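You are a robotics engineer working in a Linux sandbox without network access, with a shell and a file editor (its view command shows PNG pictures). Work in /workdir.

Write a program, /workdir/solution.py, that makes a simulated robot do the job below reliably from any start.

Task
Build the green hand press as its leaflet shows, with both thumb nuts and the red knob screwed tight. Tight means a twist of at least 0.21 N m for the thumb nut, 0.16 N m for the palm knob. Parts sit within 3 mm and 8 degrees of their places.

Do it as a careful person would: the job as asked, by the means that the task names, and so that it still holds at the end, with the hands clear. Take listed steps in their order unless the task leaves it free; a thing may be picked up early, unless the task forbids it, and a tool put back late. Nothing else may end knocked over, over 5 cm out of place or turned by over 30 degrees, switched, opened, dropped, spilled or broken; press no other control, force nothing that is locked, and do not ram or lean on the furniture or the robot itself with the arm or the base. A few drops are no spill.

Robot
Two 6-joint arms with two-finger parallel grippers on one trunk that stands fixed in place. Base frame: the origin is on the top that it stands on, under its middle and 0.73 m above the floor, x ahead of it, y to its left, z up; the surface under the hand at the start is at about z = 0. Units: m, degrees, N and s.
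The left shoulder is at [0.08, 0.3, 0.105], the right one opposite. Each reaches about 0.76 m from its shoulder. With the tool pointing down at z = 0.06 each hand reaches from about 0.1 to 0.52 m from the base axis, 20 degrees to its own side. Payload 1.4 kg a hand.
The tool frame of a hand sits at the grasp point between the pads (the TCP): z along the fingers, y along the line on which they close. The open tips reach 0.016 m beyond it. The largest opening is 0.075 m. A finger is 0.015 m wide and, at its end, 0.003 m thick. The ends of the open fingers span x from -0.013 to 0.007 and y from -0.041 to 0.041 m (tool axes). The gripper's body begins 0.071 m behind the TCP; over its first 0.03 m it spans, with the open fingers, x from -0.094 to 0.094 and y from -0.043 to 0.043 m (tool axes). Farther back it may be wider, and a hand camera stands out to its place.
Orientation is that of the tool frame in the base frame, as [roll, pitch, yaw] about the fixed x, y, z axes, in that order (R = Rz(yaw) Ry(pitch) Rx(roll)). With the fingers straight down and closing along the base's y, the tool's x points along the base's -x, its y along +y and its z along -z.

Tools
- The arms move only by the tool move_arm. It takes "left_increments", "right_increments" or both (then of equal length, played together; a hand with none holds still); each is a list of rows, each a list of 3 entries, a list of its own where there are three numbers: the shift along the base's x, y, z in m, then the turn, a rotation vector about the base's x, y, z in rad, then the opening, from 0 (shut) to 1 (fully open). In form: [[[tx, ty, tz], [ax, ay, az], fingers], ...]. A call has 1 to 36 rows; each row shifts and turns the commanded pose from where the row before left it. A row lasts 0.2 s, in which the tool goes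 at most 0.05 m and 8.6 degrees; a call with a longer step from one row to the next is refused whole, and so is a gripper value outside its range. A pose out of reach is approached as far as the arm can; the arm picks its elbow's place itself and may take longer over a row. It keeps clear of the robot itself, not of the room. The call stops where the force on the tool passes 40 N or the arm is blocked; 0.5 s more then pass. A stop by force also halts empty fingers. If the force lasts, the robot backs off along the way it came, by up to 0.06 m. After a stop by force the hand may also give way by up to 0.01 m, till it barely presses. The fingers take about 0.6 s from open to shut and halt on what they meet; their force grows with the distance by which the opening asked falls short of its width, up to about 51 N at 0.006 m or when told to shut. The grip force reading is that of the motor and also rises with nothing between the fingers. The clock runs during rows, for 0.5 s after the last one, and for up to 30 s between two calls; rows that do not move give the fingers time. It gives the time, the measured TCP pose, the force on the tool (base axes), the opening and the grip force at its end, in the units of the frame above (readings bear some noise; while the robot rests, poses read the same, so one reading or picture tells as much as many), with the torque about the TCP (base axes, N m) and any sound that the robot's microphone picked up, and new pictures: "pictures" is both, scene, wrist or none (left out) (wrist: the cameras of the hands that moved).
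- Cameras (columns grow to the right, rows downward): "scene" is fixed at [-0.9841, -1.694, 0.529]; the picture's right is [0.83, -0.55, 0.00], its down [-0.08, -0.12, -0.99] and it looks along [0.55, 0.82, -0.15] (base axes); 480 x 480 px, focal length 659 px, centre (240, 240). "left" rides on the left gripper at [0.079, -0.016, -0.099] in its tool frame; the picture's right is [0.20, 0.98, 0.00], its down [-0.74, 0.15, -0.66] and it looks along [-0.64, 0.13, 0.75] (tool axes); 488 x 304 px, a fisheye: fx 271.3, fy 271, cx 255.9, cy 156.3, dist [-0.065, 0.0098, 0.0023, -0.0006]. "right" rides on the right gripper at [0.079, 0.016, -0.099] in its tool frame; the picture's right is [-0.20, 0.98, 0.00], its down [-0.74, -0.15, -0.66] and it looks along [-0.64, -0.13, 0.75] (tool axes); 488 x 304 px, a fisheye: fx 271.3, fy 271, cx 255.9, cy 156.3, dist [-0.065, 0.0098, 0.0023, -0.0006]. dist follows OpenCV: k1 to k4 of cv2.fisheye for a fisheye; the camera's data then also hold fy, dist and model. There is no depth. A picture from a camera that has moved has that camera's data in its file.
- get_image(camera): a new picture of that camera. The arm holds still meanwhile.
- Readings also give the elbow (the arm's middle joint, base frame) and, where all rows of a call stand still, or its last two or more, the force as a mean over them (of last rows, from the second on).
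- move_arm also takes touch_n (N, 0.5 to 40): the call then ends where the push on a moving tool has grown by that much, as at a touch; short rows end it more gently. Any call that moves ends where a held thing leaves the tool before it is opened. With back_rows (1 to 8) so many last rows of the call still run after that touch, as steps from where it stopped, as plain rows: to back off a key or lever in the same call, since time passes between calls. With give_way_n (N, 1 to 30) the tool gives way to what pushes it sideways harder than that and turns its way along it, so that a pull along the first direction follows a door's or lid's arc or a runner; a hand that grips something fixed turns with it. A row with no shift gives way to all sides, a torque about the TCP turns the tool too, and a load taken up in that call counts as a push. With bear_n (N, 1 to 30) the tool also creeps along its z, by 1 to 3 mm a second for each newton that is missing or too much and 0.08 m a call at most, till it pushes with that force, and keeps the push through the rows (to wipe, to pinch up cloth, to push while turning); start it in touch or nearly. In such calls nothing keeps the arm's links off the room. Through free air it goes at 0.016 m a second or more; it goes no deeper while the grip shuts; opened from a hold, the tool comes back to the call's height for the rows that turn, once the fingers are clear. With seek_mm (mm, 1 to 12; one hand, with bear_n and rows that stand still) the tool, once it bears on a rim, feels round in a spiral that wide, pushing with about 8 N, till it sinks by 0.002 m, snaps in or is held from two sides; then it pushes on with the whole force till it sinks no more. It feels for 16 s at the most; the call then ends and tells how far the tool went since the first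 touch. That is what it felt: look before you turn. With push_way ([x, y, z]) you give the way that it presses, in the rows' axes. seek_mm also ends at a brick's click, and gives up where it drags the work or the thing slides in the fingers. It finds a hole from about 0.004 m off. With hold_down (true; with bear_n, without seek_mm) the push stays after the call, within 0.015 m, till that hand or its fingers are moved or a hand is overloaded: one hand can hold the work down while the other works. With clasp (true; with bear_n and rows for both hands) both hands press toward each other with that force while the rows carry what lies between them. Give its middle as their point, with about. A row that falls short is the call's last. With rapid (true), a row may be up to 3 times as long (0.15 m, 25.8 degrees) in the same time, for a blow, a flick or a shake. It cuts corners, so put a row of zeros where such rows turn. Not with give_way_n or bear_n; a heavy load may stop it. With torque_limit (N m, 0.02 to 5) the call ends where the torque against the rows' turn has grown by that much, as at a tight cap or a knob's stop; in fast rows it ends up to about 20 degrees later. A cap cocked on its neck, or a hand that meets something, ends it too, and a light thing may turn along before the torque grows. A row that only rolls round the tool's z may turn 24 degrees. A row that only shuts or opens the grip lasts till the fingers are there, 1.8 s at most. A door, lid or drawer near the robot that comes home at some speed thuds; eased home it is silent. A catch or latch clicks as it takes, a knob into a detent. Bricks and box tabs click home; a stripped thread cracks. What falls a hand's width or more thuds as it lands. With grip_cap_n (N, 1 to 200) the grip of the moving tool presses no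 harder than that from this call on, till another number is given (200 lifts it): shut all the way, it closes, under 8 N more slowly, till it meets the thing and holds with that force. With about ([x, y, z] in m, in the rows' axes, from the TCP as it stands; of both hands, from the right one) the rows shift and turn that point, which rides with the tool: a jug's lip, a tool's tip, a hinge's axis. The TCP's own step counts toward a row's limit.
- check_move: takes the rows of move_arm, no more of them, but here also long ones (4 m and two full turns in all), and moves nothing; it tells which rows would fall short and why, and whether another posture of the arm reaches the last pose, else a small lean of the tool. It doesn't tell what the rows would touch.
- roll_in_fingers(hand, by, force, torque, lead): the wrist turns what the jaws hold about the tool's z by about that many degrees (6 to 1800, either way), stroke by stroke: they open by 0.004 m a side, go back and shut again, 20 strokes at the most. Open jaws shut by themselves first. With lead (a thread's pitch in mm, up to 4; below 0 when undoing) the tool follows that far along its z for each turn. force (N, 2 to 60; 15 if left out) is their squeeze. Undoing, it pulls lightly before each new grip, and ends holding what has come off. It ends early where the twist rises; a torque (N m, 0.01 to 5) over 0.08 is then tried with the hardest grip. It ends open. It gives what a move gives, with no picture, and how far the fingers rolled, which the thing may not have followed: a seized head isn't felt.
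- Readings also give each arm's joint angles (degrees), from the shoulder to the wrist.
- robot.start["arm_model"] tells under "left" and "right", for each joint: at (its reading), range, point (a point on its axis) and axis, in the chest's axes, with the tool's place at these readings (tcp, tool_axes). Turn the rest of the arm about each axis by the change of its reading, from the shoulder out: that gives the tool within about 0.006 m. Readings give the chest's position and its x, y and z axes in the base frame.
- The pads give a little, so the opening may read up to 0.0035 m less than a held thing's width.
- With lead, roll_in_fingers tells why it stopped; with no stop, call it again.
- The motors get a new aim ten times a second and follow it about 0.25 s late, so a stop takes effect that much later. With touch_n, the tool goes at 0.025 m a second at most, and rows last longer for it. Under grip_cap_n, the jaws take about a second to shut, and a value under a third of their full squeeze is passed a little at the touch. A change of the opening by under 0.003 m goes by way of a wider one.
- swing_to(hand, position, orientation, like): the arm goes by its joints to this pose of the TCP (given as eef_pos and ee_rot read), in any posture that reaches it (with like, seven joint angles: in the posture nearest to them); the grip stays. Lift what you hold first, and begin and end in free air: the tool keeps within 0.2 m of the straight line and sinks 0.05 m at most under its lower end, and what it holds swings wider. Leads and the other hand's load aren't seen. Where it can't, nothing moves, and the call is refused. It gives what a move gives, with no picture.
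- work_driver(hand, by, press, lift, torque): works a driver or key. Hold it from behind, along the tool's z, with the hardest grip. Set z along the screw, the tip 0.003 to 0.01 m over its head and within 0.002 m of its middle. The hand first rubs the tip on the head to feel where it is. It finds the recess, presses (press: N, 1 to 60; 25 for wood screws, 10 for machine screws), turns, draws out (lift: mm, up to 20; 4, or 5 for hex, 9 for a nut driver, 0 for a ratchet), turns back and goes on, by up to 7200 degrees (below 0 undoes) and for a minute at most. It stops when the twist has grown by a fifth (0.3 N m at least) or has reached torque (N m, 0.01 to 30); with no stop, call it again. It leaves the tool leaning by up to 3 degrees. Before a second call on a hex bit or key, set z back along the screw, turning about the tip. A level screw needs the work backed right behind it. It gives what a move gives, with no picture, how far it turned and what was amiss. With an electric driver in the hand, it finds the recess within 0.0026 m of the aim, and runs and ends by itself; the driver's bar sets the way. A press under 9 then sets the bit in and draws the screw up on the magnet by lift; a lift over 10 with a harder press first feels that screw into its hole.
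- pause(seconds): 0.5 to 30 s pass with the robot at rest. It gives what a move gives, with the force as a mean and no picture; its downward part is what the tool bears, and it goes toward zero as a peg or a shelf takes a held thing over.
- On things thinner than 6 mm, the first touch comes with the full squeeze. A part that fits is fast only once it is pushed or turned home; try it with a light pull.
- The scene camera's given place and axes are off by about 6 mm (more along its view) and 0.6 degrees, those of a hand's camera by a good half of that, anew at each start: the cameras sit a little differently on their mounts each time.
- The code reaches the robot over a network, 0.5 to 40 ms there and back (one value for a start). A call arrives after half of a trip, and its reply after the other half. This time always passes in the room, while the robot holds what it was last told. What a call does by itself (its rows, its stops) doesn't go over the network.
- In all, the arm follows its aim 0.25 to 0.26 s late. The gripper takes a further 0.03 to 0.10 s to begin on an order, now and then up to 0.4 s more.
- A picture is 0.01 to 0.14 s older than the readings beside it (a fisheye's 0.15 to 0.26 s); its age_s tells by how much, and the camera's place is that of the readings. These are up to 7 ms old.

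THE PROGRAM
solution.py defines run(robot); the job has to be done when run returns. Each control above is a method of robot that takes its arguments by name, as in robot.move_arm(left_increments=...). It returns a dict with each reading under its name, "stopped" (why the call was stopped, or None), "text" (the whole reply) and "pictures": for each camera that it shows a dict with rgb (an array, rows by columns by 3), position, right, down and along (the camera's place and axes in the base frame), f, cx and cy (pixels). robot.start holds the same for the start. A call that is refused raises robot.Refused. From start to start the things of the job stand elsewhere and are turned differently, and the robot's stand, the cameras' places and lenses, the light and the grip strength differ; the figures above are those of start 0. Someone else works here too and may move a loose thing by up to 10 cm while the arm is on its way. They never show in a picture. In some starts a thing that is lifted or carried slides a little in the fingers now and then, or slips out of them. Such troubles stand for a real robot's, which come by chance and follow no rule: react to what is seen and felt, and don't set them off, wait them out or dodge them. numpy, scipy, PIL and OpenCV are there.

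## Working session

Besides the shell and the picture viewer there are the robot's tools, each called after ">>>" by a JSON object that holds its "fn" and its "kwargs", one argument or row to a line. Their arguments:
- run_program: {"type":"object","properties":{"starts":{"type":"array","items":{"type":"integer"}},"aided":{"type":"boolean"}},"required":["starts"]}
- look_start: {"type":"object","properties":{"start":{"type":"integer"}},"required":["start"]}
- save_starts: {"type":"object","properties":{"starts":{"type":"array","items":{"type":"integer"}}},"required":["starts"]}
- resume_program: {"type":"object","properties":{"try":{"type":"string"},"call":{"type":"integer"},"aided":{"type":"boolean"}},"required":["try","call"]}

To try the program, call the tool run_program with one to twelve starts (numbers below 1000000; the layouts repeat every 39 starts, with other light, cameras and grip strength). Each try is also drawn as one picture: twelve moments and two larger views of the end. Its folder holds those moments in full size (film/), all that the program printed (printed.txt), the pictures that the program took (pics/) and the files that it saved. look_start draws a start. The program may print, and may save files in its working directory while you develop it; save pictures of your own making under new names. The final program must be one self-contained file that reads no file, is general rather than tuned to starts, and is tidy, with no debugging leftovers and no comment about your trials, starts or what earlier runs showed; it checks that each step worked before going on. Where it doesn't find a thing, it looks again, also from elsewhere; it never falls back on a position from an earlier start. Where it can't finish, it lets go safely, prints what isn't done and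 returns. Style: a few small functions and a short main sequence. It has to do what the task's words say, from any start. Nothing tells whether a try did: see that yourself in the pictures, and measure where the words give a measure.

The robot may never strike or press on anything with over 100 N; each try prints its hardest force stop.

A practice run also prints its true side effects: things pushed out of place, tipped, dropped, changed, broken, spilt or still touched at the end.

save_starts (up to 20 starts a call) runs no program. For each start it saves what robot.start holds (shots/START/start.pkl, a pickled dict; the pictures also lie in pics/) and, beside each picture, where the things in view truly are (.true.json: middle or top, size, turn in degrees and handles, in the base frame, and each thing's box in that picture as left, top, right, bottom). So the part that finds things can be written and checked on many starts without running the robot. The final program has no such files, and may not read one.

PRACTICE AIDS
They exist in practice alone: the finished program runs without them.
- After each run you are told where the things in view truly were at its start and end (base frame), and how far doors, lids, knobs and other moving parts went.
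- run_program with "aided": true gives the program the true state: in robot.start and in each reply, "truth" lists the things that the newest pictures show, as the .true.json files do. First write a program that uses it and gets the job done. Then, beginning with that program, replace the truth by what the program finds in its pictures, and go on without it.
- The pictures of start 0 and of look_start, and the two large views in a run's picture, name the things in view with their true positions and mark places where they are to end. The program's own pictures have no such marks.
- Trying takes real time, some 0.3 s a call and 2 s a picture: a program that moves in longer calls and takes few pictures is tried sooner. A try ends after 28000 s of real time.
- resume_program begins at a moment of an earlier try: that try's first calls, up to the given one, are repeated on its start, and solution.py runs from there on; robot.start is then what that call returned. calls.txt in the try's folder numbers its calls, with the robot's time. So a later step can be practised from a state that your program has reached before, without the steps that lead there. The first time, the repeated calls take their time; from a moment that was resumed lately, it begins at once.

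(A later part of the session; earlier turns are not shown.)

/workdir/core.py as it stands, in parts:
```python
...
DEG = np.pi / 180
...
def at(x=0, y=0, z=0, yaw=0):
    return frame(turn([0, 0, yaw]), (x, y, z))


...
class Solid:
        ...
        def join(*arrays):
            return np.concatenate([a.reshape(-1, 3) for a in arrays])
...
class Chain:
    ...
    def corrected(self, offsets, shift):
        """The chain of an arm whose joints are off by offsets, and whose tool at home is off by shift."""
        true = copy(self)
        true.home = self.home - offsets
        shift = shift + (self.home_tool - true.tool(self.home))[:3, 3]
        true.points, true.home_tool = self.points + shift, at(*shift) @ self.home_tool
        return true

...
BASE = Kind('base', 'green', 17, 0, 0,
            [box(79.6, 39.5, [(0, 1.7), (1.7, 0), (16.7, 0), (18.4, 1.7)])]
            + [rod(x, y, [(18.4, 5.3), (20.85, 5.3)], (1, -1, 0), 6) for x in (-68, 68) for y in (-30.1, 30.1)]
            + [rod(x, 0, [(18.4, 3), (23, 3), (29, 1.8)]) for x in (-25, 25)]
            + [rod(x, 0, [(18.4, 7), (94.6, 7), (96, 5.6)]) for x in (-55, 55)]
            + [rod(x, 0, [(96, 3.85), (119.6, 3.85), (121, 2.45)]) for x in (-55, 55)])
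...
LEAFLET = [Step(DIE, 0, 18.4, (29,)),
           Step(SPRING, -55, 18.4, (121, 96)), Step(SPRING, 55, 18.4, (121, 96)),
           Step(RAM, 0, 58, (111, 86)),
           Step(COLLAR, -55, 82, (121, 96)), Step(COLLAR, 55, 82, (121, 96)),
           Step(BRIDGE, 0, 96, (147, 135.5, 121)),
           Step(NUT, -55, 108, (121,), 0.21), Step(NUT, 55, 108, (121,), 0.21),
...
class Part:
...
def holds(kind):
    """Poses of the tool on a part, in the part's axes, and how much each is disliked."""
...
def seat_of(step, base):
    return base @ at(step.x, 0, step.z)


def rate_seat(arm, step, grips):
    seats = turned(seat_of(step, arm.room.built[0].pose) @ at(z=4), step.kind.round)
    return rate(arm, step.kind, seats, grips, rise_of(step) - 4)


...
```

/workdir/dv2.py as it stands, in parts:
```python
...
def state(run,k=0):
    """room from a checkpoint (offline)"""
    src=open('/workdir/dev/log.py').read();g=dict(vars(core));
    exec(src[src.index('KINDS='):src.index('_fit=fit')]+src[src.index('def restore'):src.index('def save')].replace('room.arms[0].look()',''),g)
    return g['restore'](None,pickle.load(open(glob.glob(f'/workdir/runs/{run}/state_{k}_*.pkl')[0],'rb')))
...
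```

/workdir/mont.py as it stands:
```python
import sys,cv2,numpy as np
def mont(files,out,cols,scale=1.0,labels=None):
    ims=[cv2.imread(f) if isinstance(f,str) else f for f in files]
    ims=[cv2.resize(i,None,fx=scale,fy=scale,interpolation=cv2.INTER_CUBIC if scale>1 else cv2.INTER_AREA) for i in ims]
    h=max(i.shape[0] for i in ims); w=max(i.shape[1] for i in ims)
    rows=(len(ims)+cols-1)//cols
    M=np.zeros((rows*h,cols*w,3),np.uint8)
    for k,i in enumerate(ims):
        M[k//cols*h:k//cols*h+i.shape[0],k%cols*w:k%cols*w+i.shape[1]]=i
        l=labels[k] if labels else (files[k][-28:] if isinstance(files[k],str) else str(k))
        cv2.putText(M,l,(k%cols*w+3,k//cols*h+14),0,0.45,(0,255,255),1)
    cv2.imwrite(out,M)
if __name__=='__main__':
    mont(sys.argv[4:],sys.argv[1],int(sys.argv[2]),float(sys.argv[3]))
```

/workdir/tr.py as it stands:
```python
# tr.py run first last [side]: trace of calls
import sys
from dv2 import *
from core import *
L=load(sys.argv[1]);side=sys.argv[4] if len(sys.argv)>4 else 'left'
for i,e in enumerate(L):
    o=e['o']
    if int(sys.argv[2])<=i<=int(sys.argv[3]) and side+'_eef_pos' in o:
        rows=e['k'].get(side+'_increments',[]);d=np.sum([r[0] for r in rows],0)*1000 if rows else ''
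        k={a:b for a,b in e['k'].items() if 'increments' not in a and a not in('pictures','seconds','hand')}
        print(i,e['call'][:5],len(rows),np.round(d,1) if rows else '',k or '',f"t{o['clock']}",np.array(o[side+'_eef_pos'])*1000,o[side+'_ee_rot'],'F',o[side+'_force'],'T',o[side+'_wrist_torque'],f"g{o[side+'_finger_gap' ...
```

>>> {"fn": "resume_program", "kwargs": {
  "try": "019_start3",
  "call": 395,
  "aided": true
}}

```text
start 3: the program ran to its end; ended at 948 s after 121 calls; force stops 4, the hardest at 43 N; side effects: none; picture: runs/022_start3/film.png
truly, at the start (base frame, m): brass die middle [0.411, 0.416, 0.008], turned -171.0 degrees; press ram middle [0.455, 0.293, 0.045], turned -108.0 degrees; press bridge middle [0.467, 0.009, 0.006], turned 69.0 degrees; return spring middle [0.258, 0.424, 0.025], turned -34.0 degrees; stop collar middle [0.277, 0.167, 0.006], turned 154.0 degrees; return spring middle [0.247, 0.296, 0.025], turned 141.0 degrees; stop collar middle [0.157, 0.193, 0.006], turned -45.0 degrees; thumb nut middle [0.426, 0.164, 0.007], turned 12.0 degrees; thumb nut middle [0.294, 0.028, 0.007], turned -142.0 degrees; palm knob middle [0.293, -0.115, 0.015], turned 149.0 degrees; separator drum middle [0.455, -0.254, 0.031], turned -86.0 degrees; orange rotor middle [0.273, -0.262, 0.013], turned -70.0 degrees; rotor nut middle [0.243, -0.357, 0.007], turned 90.0 degrees; catch cup middle [0.468, -0.482, 0.028], turned 90.0 degrees; gate rest middle [0.238, -0.452, 0.007], turned 0.0 degrees; hand press leaflet middle [0.626, 0.162, 0.133], turned -93.0 degrees
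truly, at the end (base frame, m): brass die middle [0.348, 0.188, 0.026], turned 90.0 degrees; press ram middle [0.348, 0.188, 0.103], turned -90.0 degrees; press bridge middle [0.347, 0.188, 0.102], turned 90.0 degrees; return spring middle [0.348, 0.133, 0.043], turned 45.0 degrees; stop collar middle [0.348, 0.133, 0.088], turned -140.0 degrees; return spring middle [0.348, 0.244, 0.043], turned -169.0 degrees; stop collar middle [0.348, 0.243, 0.088], turned -23.0 degrees; thumb nut middle [0.348, 0.133, 0.121], turned -123.0 degrees; thumb nut middle [0.294, 0.028, 0.007], turned -142.0 degrees; palm knob middle [0.293, -0.115, 0.015], turned 149.0 degrees; orange rotor middle [0.273, -0.262, 0.013], turned -70.0 degrees; rotor nut middle [0.243, -0.357, 0.007], turned 90.0 degrees; gate rest middle [0.238, -0.452, 0.007], turned 0.0 degrees; separator drum middle [0.455, -0.254, 0.031], turned -86.0 degrees; hand press leaflet middle [0.626, 0.162, 0.133], turned -93.0 degrees; catch cup middle [0.468, -0.482, 0.028], turned 90.0 degrees
4.889488413
```

```bash
cd /workdir; grep -v "fit \|settle\|-> " runs/022_start3/dev.txt | sed 's/left_force.*left joints allow[^|]*|//' | cut -c1-420
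```

```text
[12] peck (3, 0) [  1.36  -1.79 118.79   0.34  -0.65   0.09] j7 102 F [0.7 0.4 3.2] T [-0.05, 0.02, 0.02] 26.6 56.1 [([0.353, 0.134, 0.128], 46.0, 1)] 687.9
[13]    TEXT clock: 705.0 |  the left tool went since the first touch: [0.001, -0.0077, 0.0004]
[13] sought [ -6.62  -2.56 118.89  -2.68  -0.1    0.32] j7 104 F [3.  0.2 5.8] T [0.05, -0.01, -0.03] 26.6 56.3 [([0.355, 0.126, 0.128], 46.0, 3)] 705.0
[19] peck (0, 3) [  3.46   0.6  118.6    0.1    0.06   0.07] j7 102 F [ 0.2 -0.6  2.1] T [-0.02, 0.03, -0.02] 26.6 55.9 [([0.35, 0.136, 0.128], 46.0, 0)] 719.8
[20]    stopped: move_arm stopped in row 2 (left hand): it sank and bears again, or is held from two sides; the commanded pose is now the measured one
[20]    TEXT clock: 734.1 |  the left tool went since the first touch: [-0.0021, -0.0022, -0.006] | stopped in row 2 (left hand): it sank and bears again, or is held from two sides; the commanded pose is now the measured one
[20] sought [  0.88   3.03 112.42   0.54   2.43   0.51] j7 101 F [-2.7  0.7 -0.9] T [-0.09, -0.49, 0.03] 26.3 56.1 [([0.348, 0.133, 0.122], 44.0, 0)] 734.1
[24]    stopped: move_arm stopped in row 3 (left hand): the force on the tool passed its limit at 43 N (the readings are from after the stop); the commanded pose is now the mea
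[25] peck (-3, 0) [  2.03   2.56 116.24   0.26  -0.54   0.38] j7 103 F [ 2.4 -3.  -4.7] T [0.13, 0.25, -0.02] 26.3 55.5 [([0.348, 0.133, 0.122], 42.0, 0)] 742.1
[26]    TEXT clock: 759.5 |  the left tool went since the first touch: [-0.0001, -0.0005, -0.0032] | stops so far: 1, the hardest at 43 N
[26] sought [ -1.07   3.67 111.86  -0.63  -2.72   0.44] j7 105 F [4.5 3.8 8.6] T [0.23, 0.53, 0.0] 26.3 55.9 [([0.348, 0.133, 0.122], 42.0, 0)] 759.5
[30]    stopped: move_arm stopped in row 4 (left hand): the force on the tool passed its limit at 40 N (the readings are from after the stop); the commanded pose is now the mea
[31] peck (0, -3) [  0.79   3.46 117.15   0.5   -1.16   0.11] j7 103 F [ 1.5 -0.1  3.7] T [0.15, 0.23, -0.01] 26.0 56.1 [([0.348, 0.133, 0.122], 41.0, 0)] 767.6
[32]    TEXT clock: 784.4 |  the left tool went since the first touch: [0.0001, -0.0005, -0.0028] | stops so far: 2, the hardest at 43 N
[32] sought [ -0.62   3.69 113.86   1.15  -3.83  -0.5 ] j7 104 F [1.3 7.5 8.6] T [-0.11, 0.11, -0.02] 26.3 55.9 [([0.348, 0.133, 0.122], 41.0, 0)] 784.4
[38]    stopped: move_arm stopped in row 4 (left hand): the force on the tool passed its limit at 40 N (the readings are from after the stop); the commanded pose is now the mea
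[39] peck (-2.8, -2.8) [  1.06   2.86 118.8   -0.17  -0.89   0.39] j7 103 F [ 1.8 -0.6  1.5] T [0.11, 0.37, -0.01] 26.0 55.6 [([0.348, 0.133, 0.122], 41.0, 0)] 798.5
[40]    TEXT clock: 815.6 |  the left tool went since the first touch: [0.0001, -0.0007, -0.003] | stops so far: 3, the hardest at 43 N
[40] sought [ -0.6    3.66 115.     0.14  -2.91  -0.04] j7 104 F [2.9 6.5 8.4] T [0.0, 0.3, -0.03] 26.3 56.3 [([0.348, 0.133, 0.122], 41.0, 0)] 815.6
[45]    stopped: move_arm stopped in row 3 (left hand): the force on the tool passed its limit at 41 N (the readings are from after the stop); the commanded pose is now the mea
[46] peck (2, 2) [  2.01   2.87 119.74   0.88  -0.22  -0.22] j7 102 F [-0.8  0.3  7.9] T [0.09, 0.07, -0.06] 26.0 56.4 [([0.348, 0.133, 0.122], 40.0, 0)] 826.2
[47]    TEXT clock: 842.9 |  the left tool went since the first touch: [-0.0001, -0.0007, -0.0028] | stops so far: 4, the hardest at 43 N
[47] sought [ -0.35   3.64 117.03   0.95  -1.8    0.13] j7 103 F [ 2.6  5.8 11.1] T [-0.03, 0.19, -0.07] 26.0 56.0 [([0.348, 0.133, 0.122], 41.0, 0)] 842.9
[53] peck (0, 0) [  1.71   1.61 119.77   0.18  -0.24   0.08] j7 102 F [  0.   -0.5 -13.4] T [0.18, 0.18, -0.02] 26.0 56.0 [([0.348, 0.133, 0.122], 40.0, 0)] 857.5
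[54]    TEXT clock: 874.9 |  the left tool went since the first touch: [0.0011, 0.002, -0.0028] | stops so far: 4, the hardest at 43 N
[54] sought [  3.29   1.14 113.41   2.2   10.41  -2.9 ] j7 93 F [-10.8   1.2   9.4] T [-0.27, -0.63, -0.01] 26.3 56.5 [([0.348, 0.133, 0.122], 37.0, 0)] 874.9
[55] turned [ -1.43   3.05 109.94 -11.46 -10.47 174.84] j7 -78 F [-3.6 -8.6 23.9] T [0.14, 0.14, 0.05] 27.2 56.0 [([0.348, 0.133, 0.121], -147.0, 0)] 878.2
[56] pull [  0.82  -0.23 107.67   1.24  -2.14 157.09] j7 -88 F [-10.8  -8.2  18.3] T [-0.18, 0.09, 0.04] 26.3 56.4 [([0.348, 0.133, 0.121], -162.0, 0)] 880.0
[57] down [  0.92  -0.06 106.38   1.34  -2.14 156.69] j7 -88 F [-11.7  -9.4  24.6] T [-0.02, 0.22, 0.06] 26.3 56.4 [([0.348, 0.133, 0.121], -163.0, 0)] 881.1
[58] back [  17.39    3.23  104.25   -2.11    8.75 -143.42] j7 -32 F [-11.5  -0.8  -1.6] T [-0.06, -0.08, -0.17] 41.2 4.3 [([0.348, 0.133, 0.121], -134.0, 0)] 882.2
[60] stroke 0 [   9.07    7.46  104.63   -1.98    8.14 -133.08] j7 -22 F [-15.5   0.6   6.8] T [-0.2, -0.27, -0.12] 27.4 16.5 [([0.348, 0.133, 0.121], -112.0, 0)] 887.5
[63] gripped [ 16.34 -28.46 104.68   6.97  -2.88 -77.82] j7 27 F [0.4 0.1 0.9] T [0.0, 0.0, -0.02] 0.0 38.9 [([0.348, 0.133, 0.122], -45.0, 0)] 892.4
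[64] tight [ 16.32 -10.03 109.25  -0.61  -4.28 -22.21] j7 79 F [ 5.   3.9 -1.2] T [-0.02, -0.02, -0.03] 0.0 39.8 [([0.348, 0.133, 0.122], -45.0, 0)] 894.5
[65] tight [ 16.29 -10.28 109.47  -0.82  -4.2  -23.42] j7 78 F [ 2.8  2.8 -2.6] T [0.08, -0.02, 0.01] 0.0 39.8 [([0.348, 0.133, 0.122], -45.0, 0)] 895.4
[66] tight [ 15.6  -10.21 110.38  -0.62  -4.01 -26.53] j7 75 F [ 0.8  3.7 -3.5] T [0.07, -0.02, 0.01] 0.0 39.1 [([0.348, 0.133, 0.122], -45.0, 0)] 896.4
[67] tight [ 15.13 -10.53 110.62  -0.57  -4.3  -29.72] j7 72 F [ 1.6  5.9 -4.6] T [-0.01, 0.02, 0.02] 0.0 39.6 [([0.348, 0.133, 0.122], -45.0, 0)] 897.3
[68] tight [ 14.99 -10.77 110.57  -0.58  -4.19 -32.53] j7 69 F [ 2.1  3.8 -3.3] T [0.04, 0.0, 0.03] 0.0 40.2 [([0.348, 0.133, 0.122], -45.0, 0)] 898.3
[69] tight [ 14.4  -10.83 110.43  -0.19  -4.22 -35.83] j7 66 F [ 2.9  5.5 -2.2] T [0.02, 0.03, 0.02] 0.0 39.0 [([0.348, 0.133, 0.122], -45.0, 0)] 899.2
[70] tight [ 14.45 -11.19 110.54   0.02  -4.12 -38.43] j7 63 F [ 2.1  3.8 -1.4] T [0.05, -0.02, -0.05] 0.0 39.7 [([0.348, 0.133, 0.122], -45.0, 0)] 900.1
[71] tight [ 14.21 -11.53 110.55   0.13  -3.93 -41.84] j7 60 F [ 1.4  4.3 -2.6] T [0.06, 0.0, 0.01] 0.0 39.1 [([0.348, 0.133, 0.122], -45.0, 0)] 901.1
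[72] tight [ 13.83 -11.55 110.39   0.23  -4.02 -44.64] j7 57 F [ 1.1  4.7 -3.3] T [0.03, 0.01, 0.03] 0.0 39.1 [([0.348, 0.133, 0.122], -45.0, 0)] 902.0
[73] tight [ 13.49 -11.83 110.28   0.03  -4.09 -47.65] j7 54 F [2.8 2.8 0.3] T [0.05, 0.03, 0.03] 0.0 39.5 [([0.348, 0.133, 0.122], -45.0, 0)] 903.0
[74] tight [ 13.26 -12.12 110.66   0.35  -4.01 -50.65] j7 52 F [ 1.2  3.  -3.2] T [0.05, -0.05, 0.01] 0.0 39.9 [([0.348, 0.133, 0.122], -45.0, 0)] 903.9
[75] tight [ 12.93 -12.33 110.68   0.39  -3.81 -53.96] j7 48 F [ 1.1  2.9 -2.4] T [0.04, -0.03, 0.0] 0.0 39.0 [([0.348, 0.133, 0.122], -45.0, 0)] 904.9
[76] tight [ 12.25 -12.45 110.58   0.53  -3.6  -56.77] j7 46 F [ 1.2  2.9 -3.1] T [0.05, 0.01, 0.01] 0.0 39.7 [([0.348, 0.133, 0.122], -45.0, 0)] 905.8
[77] tight [ 11.8  -12.89 110.65   0.52  -3.89 -60.07] j7 43 F [ 1.7  2.9 -2.7] T [0.06, -0.01, 0.04] 0.0 39.7 [([0.348, 0.133, 0.122], -45.0, 0)] 906.8
[78] tight [ 11.71 -13.23 110.44   0.77  -3.69 -62.98] j7 40 F [ 1.2  3.  -3.2] T [0.04, -0.05, 0.01] 0.0 39.4 [([0.348, 0.133, 0.122], -45.0, 0)] 907.7
[79] tight [ 11.55 -13.55 110.43   0.68  -3.86 -65.78] j7 38 F [ 1.3  2.1 -0.9] T [0.0, 0.03, 0.02] 0.0 39.1 [([0.348, 0.133, 0.122], -45.0, 0)] 908.6
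[80] tight [ 11.31 -14.14 110.69   1.04  -3.68 -69.29] j7 34 F [ 1.3  2.3 -1.5] T [0.0, -0.04, 0.01] 0.0 39.7 [([0.348, 0.133, 0.122], -45.0, 0)] 909.6
[81] tight [ 10.67 -14.27 110.76   1.06  -3.85 -72.09] j7 32 F [ 2.5  2.8 -1.3] T [0.04, 0.03, 0.04] 0.0 39.3 [([0.348, 0.133, 0.122], -45.0, 0)] 910.5
[82] tight [ 10.38 -14.5  110.68   0.88  -4.11 -75.09] j7 29 F [3.9 3.  0.4] T [0.0, 0.01, 0.06] 0.0 39.4 [([0.348, 0.133, 0.122], -45.0, 0)] 911.5
[83] tight [ 10.   -14.73 110.59   1.05  -3.89 -78.1 ] j7 26 F [ 1.8  2.  -2.8] T [0.08, 0.02, 0.03] 0.0 39.6 [([0.348, 0.133, 0.122], -45.0, 0)] 912.4
[84] tight [  9.74 -14.96 110.88   1.31  -3.8  -81.51] j7 23 F [ 2.1  3.4 -3.6] T [0.01, 0.01, 0.01] 0.0 39.5 [([0.348, 0.133, 0.122], -45.0, 0)] 913.4
[85] tight [  9.45 -15.29 110.81   1.65  -3.89 -84.41] j7 21 F [ 3.3  3.5 -2. ] T [0.04, 0.01, 0.03] 0.0 39.8 [([0.348, 0.133, 0.122], -45.0, 0)] 914.3
[86] tight [  8.83 -15.38 111.06   1.62  -3.75 -87.42] j7 18 F [ 3.1  3.5 -0.2] T [0.0, 0.02, -0.01] 0.0 39.4 [([0.348, 0.133, 0.122], -45.0, 0)] 915.2
[87] tight [  8.67 -15.76 111.05   1.66  -3.91 -90.02] j7 16 F [ 2.3  2.2 -2.1] T [0.01, -0.02, 0.05] 0.0 39.6 [([0.348, 0.133, 0.122], -45.0, 0)] 916.2
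[88] tight [  8.15 -15.7  111.42   1.87  -3.49 -93.33] j7 13 F [ 2.3  1.5 -3. ] T [0.02, -0.04, -0.01] 0.0 39.8 [([0.348, 0.133, 0.122], -45.0, 0)] 917.1
[89] tight [  7.83 -15.82 111.52   1.72  -3.53 -96.24] j7 10 F [4.6 0.3 0.9] T [0.04, -0.03, 0.02] 0.0 39.4 [([0.348, 0.133, 0.122], -45.0, 0)] 918.1
[90] tight [  7.35 -15.97 111.46   2.08  -3.61 -99.34] j7 8 F [ 2.4  1.7 -2.1] T [0.06, 0.0, -0.01] 0.0 39.9 [([0.348, 0.133, 0.122], -45.0, 0)] 919.0
[91] tight [   6.9   -16.15  111.43    2.05   -3.56 -102.45] j7 5 F [ 2.3  1.6 -2.3] T [0.05, 0.0, 0.03] 0.0 39.8 [([0.348, 0.133, 0.122], -45.0, 0)] 919.9
[92] tight [   6.59  -16.57  111.61    2.12   -3.61 -105.56] j7 2 F [ 2.9  2.8 -2.1] T [0.05, 0.02, 0.02] 0.0 39.5 [([0.348, 0.133, 0.122], -45.0, 0)] 920.9
[93] tight [   6.4   -16.57  111.67    2.29   -3.57 -108.36] j7 -1 F [ 5.5 -1.5  2.4] T [0.02, -0.03, -0.01] 0.0 40.1 [([0.348, 0.133, 0.122], -45.0, 0)] 921.8
[94] tight [   5.71  -16.64  111.62    2.38   -3.41 -111.57] j7 -3 F [ 2.2  2.5 -2.3] T [-0.02, -0.04, 0.02] 0.0 39.5 [([0.348, 0.133, 0.122], -45.0, 0)] 922.8
[95] tight [   5.36  -16.61  111.67    2.58   -3.27 -114.68] j7 -6 F [ 4.   0.  -0.1] T [0.04, 0.03, 0.01] 0.0 39.1 [([0.348, 0.133, 0.122], -45.0, 0)] 923.7
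[96] tight [   5.19  -16.66  111.84    2.57   -3.1  -117.68] j7 -9 F [ 1.6  0.9 -1.6] T [0.04, -0.01, 0.04] 0.0 39.6 [([0.348, 0.133, 0.122], -45.0, 0)] 924.7
[97] tight [   4.77  -16.69  111.64    2.54   -3.12 -120.49] j7 -11 F [ 2.6  1.6 -0.6] T [0.01, -0.05, 0.01] 0.0 39.4 [([0.348, 0.133, 0.122], -45.0, 0)] 925.6
[98] tight [   4.05  -16.43  111.79    2.83   -2.97 -123.49] j7 -14 F [ 4.9 -0.2  3.9] T [-0.01, -0.03, 0.03] 0.0 39.3 [([0.348, 0.133, 0.122], -45.0, 0)] 926.6
[99] tight [   3.93  -16.38  111.85    2.94   -2.8  -126.9 ] j7 -17 F [ 6.3 -0.9  2.3] T [0.02, 0.04, 0.0] 0.0 39.3 [([0.348, 0.133, 0.122], -45.0, 0)] 927.6
[100] tight [   3.8   -16.29  111.59    2.81   -2.91 -130.  ] j7 -20 F [ 5.5 -1.4  3.3] T [0.0, 0.01, 0.02] 0.0 39.1 [([0.348, 0.133, 0.122], -45.0, 0)] 928.7
[101] tight [   3.33  -16.28  111.84    2.92   -2.63 -132.9 ] j7 -22 F [ 3.9  0.1 -1.5] T [0.02, -0.07, -0.03] 0.0 39.5 [([0.348, 0.133, 0.122], -45.0, 0)] 929.6
[102] tight [   3.12  -16.14  111.73    3.1    -2.55 -135.81] j7 -25 F [ 4.8 -1.7  3.2] T [0.04, 0.02, 0.02] 0.0 39.6 [([0.348, 0.133, 0.122], -45.0, 0)] 930.6
[103] tight [   2.79  -16.2   111.74    3.18   -2.56 -138.81] j7 -28 F [ 6.4 -1.1  3.1] T [0.06, 0.0, 0.01] 0.0 39.2 [([0.348, 0.133, 0.122], -45.0, 0)] 931.5
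[104] undo [   3.11  -16.34  111.66    2.94   -2.64 -137.21] j7 -26 F [ 2.7  1.5 -1.5] T [0.03, -0.02, 0.01] 0.0 39.7 [([0.348, 0.133, 0.122], -45.0, 0)] 932.4
[105] undo [   3.69  -16.15  112.17    2.75   -2.71 -134.2 ] j7 -24 F [3.4 0.7 0.1] T [0.02, 0.0, -0.04] 0.0 39.0 [([0.348, 0.133, 0.122], -45.0, 0)] 933.5
[106] undo [   4.2   -16.25  112.25    2.97   -2.73 -131.3 ] j7 -21 F [ 2.   1.  -0.4] T [0.02, 0.01, -0.04] 0.0 39.7 [([0.348, 0.133, 0.122], -45.0, 0)] 934.4
[107] undo [   4.55  -16.01  112.34    2.99   -2.72 -128.5 ] j7 -18 F [ 5.6 -0.9  3.9] T [-0.01, 0.04, -0.03] 0.0 39.4 [([0.348, 0.133, 0.122], -45.0, 0)] 935.4
[108] undo [   4.98  -16.17  112.29    2.98   -3.   -125.3 ] j7 -16 F [ 5.  -0.4  2.5] T [-0.01, 0.04, -0.05] 0.0 39.2 [([0.348, 0.133, 0.122], -45.0, 0)] 936.3
[109] undo [   5.44  -15.88  112.23    2.6    -3.04 -122.39] j7 -13 F [ 5.8 -1.   3.1] T [0.04, 0.03, 0.0] 0.0 39.7 [([0.348, 0.133, 0.122], -45.0, 0)] 937.2
[110] undo [   5.75  -15.85  112.18    2.49   -3.31 -119.28] j7 -10 F [5.2 0.1 3.2] T [0.0, 0.02, -0.03] 0.0 39.2 [([0.348, 0.133, 0.122], -45.0, 0)] 938.2
[111] undo [   6.32  -16.    112.01    2.32   -3.36 -116.58] j7 -8 F [ 5.8 -0.2  4.1] T [-0.02, 0.05, 0.0] 0.0 39.2 [([0.348, 0.133, 0.122], -45.0, 0)] 939.1
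[112] undo [   6.7   -16.22  112.11    2.44   -3.34 -113.27] j7 -5 F [ 1.9  2.3 -2.5] T [-0.03, -0.06, -0.05] 0.0 39.5 [([0.348, 0.133, 0.122], -45.0, 0)] 940.1
[113] undo [   7.15  -15.91  112.25    2.26   -3.39 -110.17] j7 -2 F [ 1.9  2.2 -1.5] T [-0.01, -0.01, -0.03] 0.0 39.5 [([0.348, 0.133, 0.122], -45.0, 0)] 941.0
[114] undo [   7.56  -15.77  112.06    2.19   -3.34 -107.26] j7 0 F [ 1.6  2.1 -0.8] T [0.01, -0.03, -0.05] 0.0 40.1 [([0.348, 0.133, 0.122], -45.0, 0)] 942.0
[115] undo [   7.93  -15.4   112.01    2.11   -3.5  -104.46] j7 3 F [6.2 0.7 5.3] T [-0.01, 0.04, -0.04] 0.0 39.7 [([0.348, 0.133, 0.122], -45.0, 0)] 942.9
[116] undo [   8.39  -15.41  111.99    2.44   -3.48 -101.35] j7 6 F [2.4 1.7 1.1] T [-0.05, -0.03, -0.02] 0.0 39.4 [([0.348, 0.133, 0.122], -45.0, 0)] 943.8
[117] undo [  8.79 -15.11 112.14   2.26  -3.51 -98.14] j7 9 F [6.6 0.5 5.2] T [-0.02, 0.01, -0.02] 0.0 39.2 [([0.348, 0.133, 0.122], -45.0, 0)] 944.8
[117] let_go
```

```bash
cd /workdir
python3 tr.py 012_start0 40 75 | cut -c1-230 | tail -22
cat > t6.py <<'E'
from dv2 import *
from core import *
room=state('018_start3',7);a=room.arms[0]
room.loose=[];room.wall=2000;room.field[:]=300
for off in(-3,0,3):
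  a.chain=a.as_read.corrected(np.array([0,0,0,off,0,0])*DEG,np.zeros(3))
  for b in[(290,300),(365,300),(350,150),(365,490)]:
    base=at(*b,0,np.pi/2);room.built=[Part(BASE,base)]+[Part(s.kind,seat_of(s,base)) for s in LEAFLET[:7]];out=[]
    for step in LEAFLET[7:]:
        g,d=holds(step.kind);sp,q=rate_seat(a,step,g)
        out.append(' '.join(f'{p}:{(sp[k]>3).sum()*10}' for k,p in enumerate(np.arange(-30,46,5)) if p in(0,5,10,15,25)))
    print(off,b,' | '.join(out))
E
OMP_NUM_THREADS=1 python3 t6.py
```

```text
48 pause 0   t84.8 [475.1 338.3 244. ] [154.6, -46.6, 96.8] F [-1.2, 0.0, 0.0] T [-0.03, 0.0, -0.01] g0.0/38.5 
50 move_ 2 [0. 0. 0.]  t92.6 [476.6 338.3 244.5] [154.4, -46.6, 97.0] F [-1.3, 1.0, -1.4] T [0.01, -0.02, 0.01] g47.8/0.1 
51 move_ 14 [-269.7   92.1 -138.7]  t96.2 [208.6 433.6 107.6] [173.4, -9.6, 159.8] F [-0.3, 0.5, 0.1] T [0.01, -0.01, 0.0] g47.8/0.1 
52 move_ 3 [-44.6   1.9 -39.5]  t97.3 [164.  430.1  68.7] [-178.0, -17.7, 164.9] F [0.7, 0.6, 0.1] T [-0.01, 0.0, -0.01] g47.8/0.0 
53 pause 0   t98.3 [163.6 431.1  68.1] [-178.2, -17.7, 165.0] F [-0.3, -0.8, 0.2] T [-0.02, 0.0, 0.01] g47.8/0.0 
55 move_ 1 [-10.2   0.8  -2.5]  t99.2 [153.  430.3  64.1] [-178.6, -17.9, 164.7] F [0.2, -0.3, 0.5] T [-0.06, -0.02, 0.02] g47.8/0.1 
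56 move_ 1 [0.4 1.6 1.5]  t100.0 [154.  432.7  64.9] [-178.8, -17.4, 163.6] F [0.6, -0.3, -0.6] T [-0.01, 0.02, -0.02] g47.8/0.1 
57 move_ 1 [-0.6 -0.8  0.7]  t100.7 [154.  432.7  65.5] [-179.0, -17.3, 163.5] F [1.0, 0.3, -0.3] T [-0.01, -0.04, 0.03] g47.8/0.1 
58 move_ 1 [-0.6 -0.8  0.1]  t101.5 [154.2 432.4  65.4] [-178.7, -17.4, 163.3] F [-0.4, 0.5, -1.2] T [-0.01, -0.02, -0.01] g47.8/0.1 
59 move_ 1 [-0.8 -0.5  0.2]  t102.2 [153.3 432.1  66.2] [-178.7, -17.5, 163.4] F [-0.2, -0.1, -1.1] T [-0.02, -0.01, -0.01] g47.8/0.0 
60 pause 0   t103.2 [153.  432.2  66.3] [-178.7, -17.5, 163.5] F [0.1, 0.0, -0.1] T [-0.04, -0.06, 0.0] g47.8/0.1 
62 move_ 1 [  2.   -0.6 -19.8]  t104.2 [151.3 430.7  50.1] [-177.9, -18.1, 163.2] F [-0.2, -0.4, 0.3] T [-0.03, 0.02, -0.02] g47.8/0.0 
63 move_ 1 [  1.7   0.8 -11.6]  t104.9 [154.  432.   37.4] [-178.6, -17.7, 163.4] F [-0.6, 0.5, 0.4] T [-0.01, -0.02, -0.03] g47.8/0.1 
64 move_ 1 [-1.  -0.5  1.1]  t105.7 [154.3 432.6  37. ] [-179.0, -17.4, 164.1] F [0.6, 0.6, -0.3] T [-0.03, -0.03, -0.01] g47.8/0.1 
65 move_ 1 [-1.3 -1.1  1.5]  t106.4 [154.9 432.   37.4] [-179.2, -17.2, 164.0] F [0.1, 0.9, -0.4] T [0.0, -0.01, 0.03] g47.8/0.1 
66 move_ 1 [-1.9 -0.5  1.1]  t107.1 [152.9 431.4  38.5] [-178.8, -17.5, 164.0] F [-0.3, -0.2, 0.1] T [-0.01, -0.03, -0.03] g47.8/0.2 
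67 move_ 1 [ -0.1  -0.  -15.3] {'touch_n': 10} t108.3 [151.  430.   24.7] [-178.1, -18.1, 163.6] F [0.3, -0.2, 0.7] T [-0.01, 0.04, 0.0] g47.8/0.1 
68 move_ 1 [ 1.8  1.4 -1.5] {'touch_n': 10} t109.0 [152.6 431.3  23.2] [-178.5, -17.8, 163.8] F [0.7, 0.1, 1.2] T [-0.03, -0.02, 0.01] g47.8/0.1 
69 move_ 2 [0. 0. 0.]  t110.1 [152.9 431.7  22.9] [-178.7, -17.7, 163.8] F [1.8, -1.0, 3.9] T [0.11, 0.12, -0.01] g35.9/51.0 
70 move_ 2 [ 1.   0.2 44.5]  t111.1 [159.5 435.4  61.9] [-179.9, -16.4, 164.5] F [0.4, -1.1, -3.6] T [0.01, -0.01, 0.03] g35.9/51.2 
71 move_ 6 [ 82.  -32.6  73.9]  t113.3 [236.5 401.  141.1] [168.1, 9.1, 150.4] F [0.0, -0.4, -1.0] T [-0.02, 0.01, 0.01] g0.0/27.4 
72 move_ 15 [ -63.4 -433.4  -61.4]  t114.2 [240.1 392.5 142.2] [169.1, 9.7, 151.1] F [-0.5, 1.0, -0.5] T [-0.08, -0.13, -0.01] g0.0/27.5 stopped in row 2 (left hand): the held thing left the tool; 
-3 (290, 300) 0:250 5:240 10:240 15:230 25:200 | 0:250 5:250 10:240 15:230 25:200 | 0:250 5:230 10:210 15:190 25:170
-3 (365, 300) 0:250 5:250 10:230 15:230 25:210 | 0:250 5:250 10:230 15:230 25:210 | 0:250 5:230 10:210 15:190 25:190
-3 (350, 150) 0:240 5:240 10:240 15:220 25:200 | 0:250 5:240 10:240 15:230 25:200 | 0:220 5:220 10:200 15:200 25:180
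-3 (365, 490) 0:250 5:240 10:240 15:220 25:200 | 0:160 5:240 10:210 15:200 25:180 | 0:100 5:210 10:190 15:180 25:170
0 (290, 300) 0:260 5:240 10:240 15:230 25:220 | 0:250 5:240 10:240 15:230 25:220 | 0:250 5:250 10:230 15:210 25:190
0 (365, 300) 0:250 5:250 10:230 15:230 25:210 | 0:250 5:250 10:230 15:230 25:210 | 0:250 5:250 10:230 15:210 25:190
0 (350, 150) 0:240 5:240 10:240 15:240 25:200 | 0:250 5:240 10:240 15:230 25:210 | 0:250 5:240 10:230 15:210 25:190
0 (365, 490) 0:240 5:240 10:240 15:230 25:210 | 0:250 5:240 10:230 15:210 25:190 | 0:220 5:240 10:210 15:200 25:180
3 (290, 300) 0:260 5:240 10:240 15:230 25:220 | 0:260 5:240 10:240 15:230 25:220 | 0:250 5:250 10:230 15:230 25:190
3 (365, 300) 0:250 5:250 10:230 15:230 25:210 | 0:250 5:250 10:230 15:230 25:210 | 0:250 5:250 10:230 15:230 25:190
3 (350, 150) 0:240 5:240 10:240 15:230 25:220 | 0:250 5:250 10:230 15:230 25:210 | 0:250 5:240 10:240 15:220 25:200
3 (365, 490) 0:240 5:240 10:240 15:240 25:220 | 0:250 5:250 10:230 15:230 25:210 | 0:250 5:240 10:230 15:210 25:190
```

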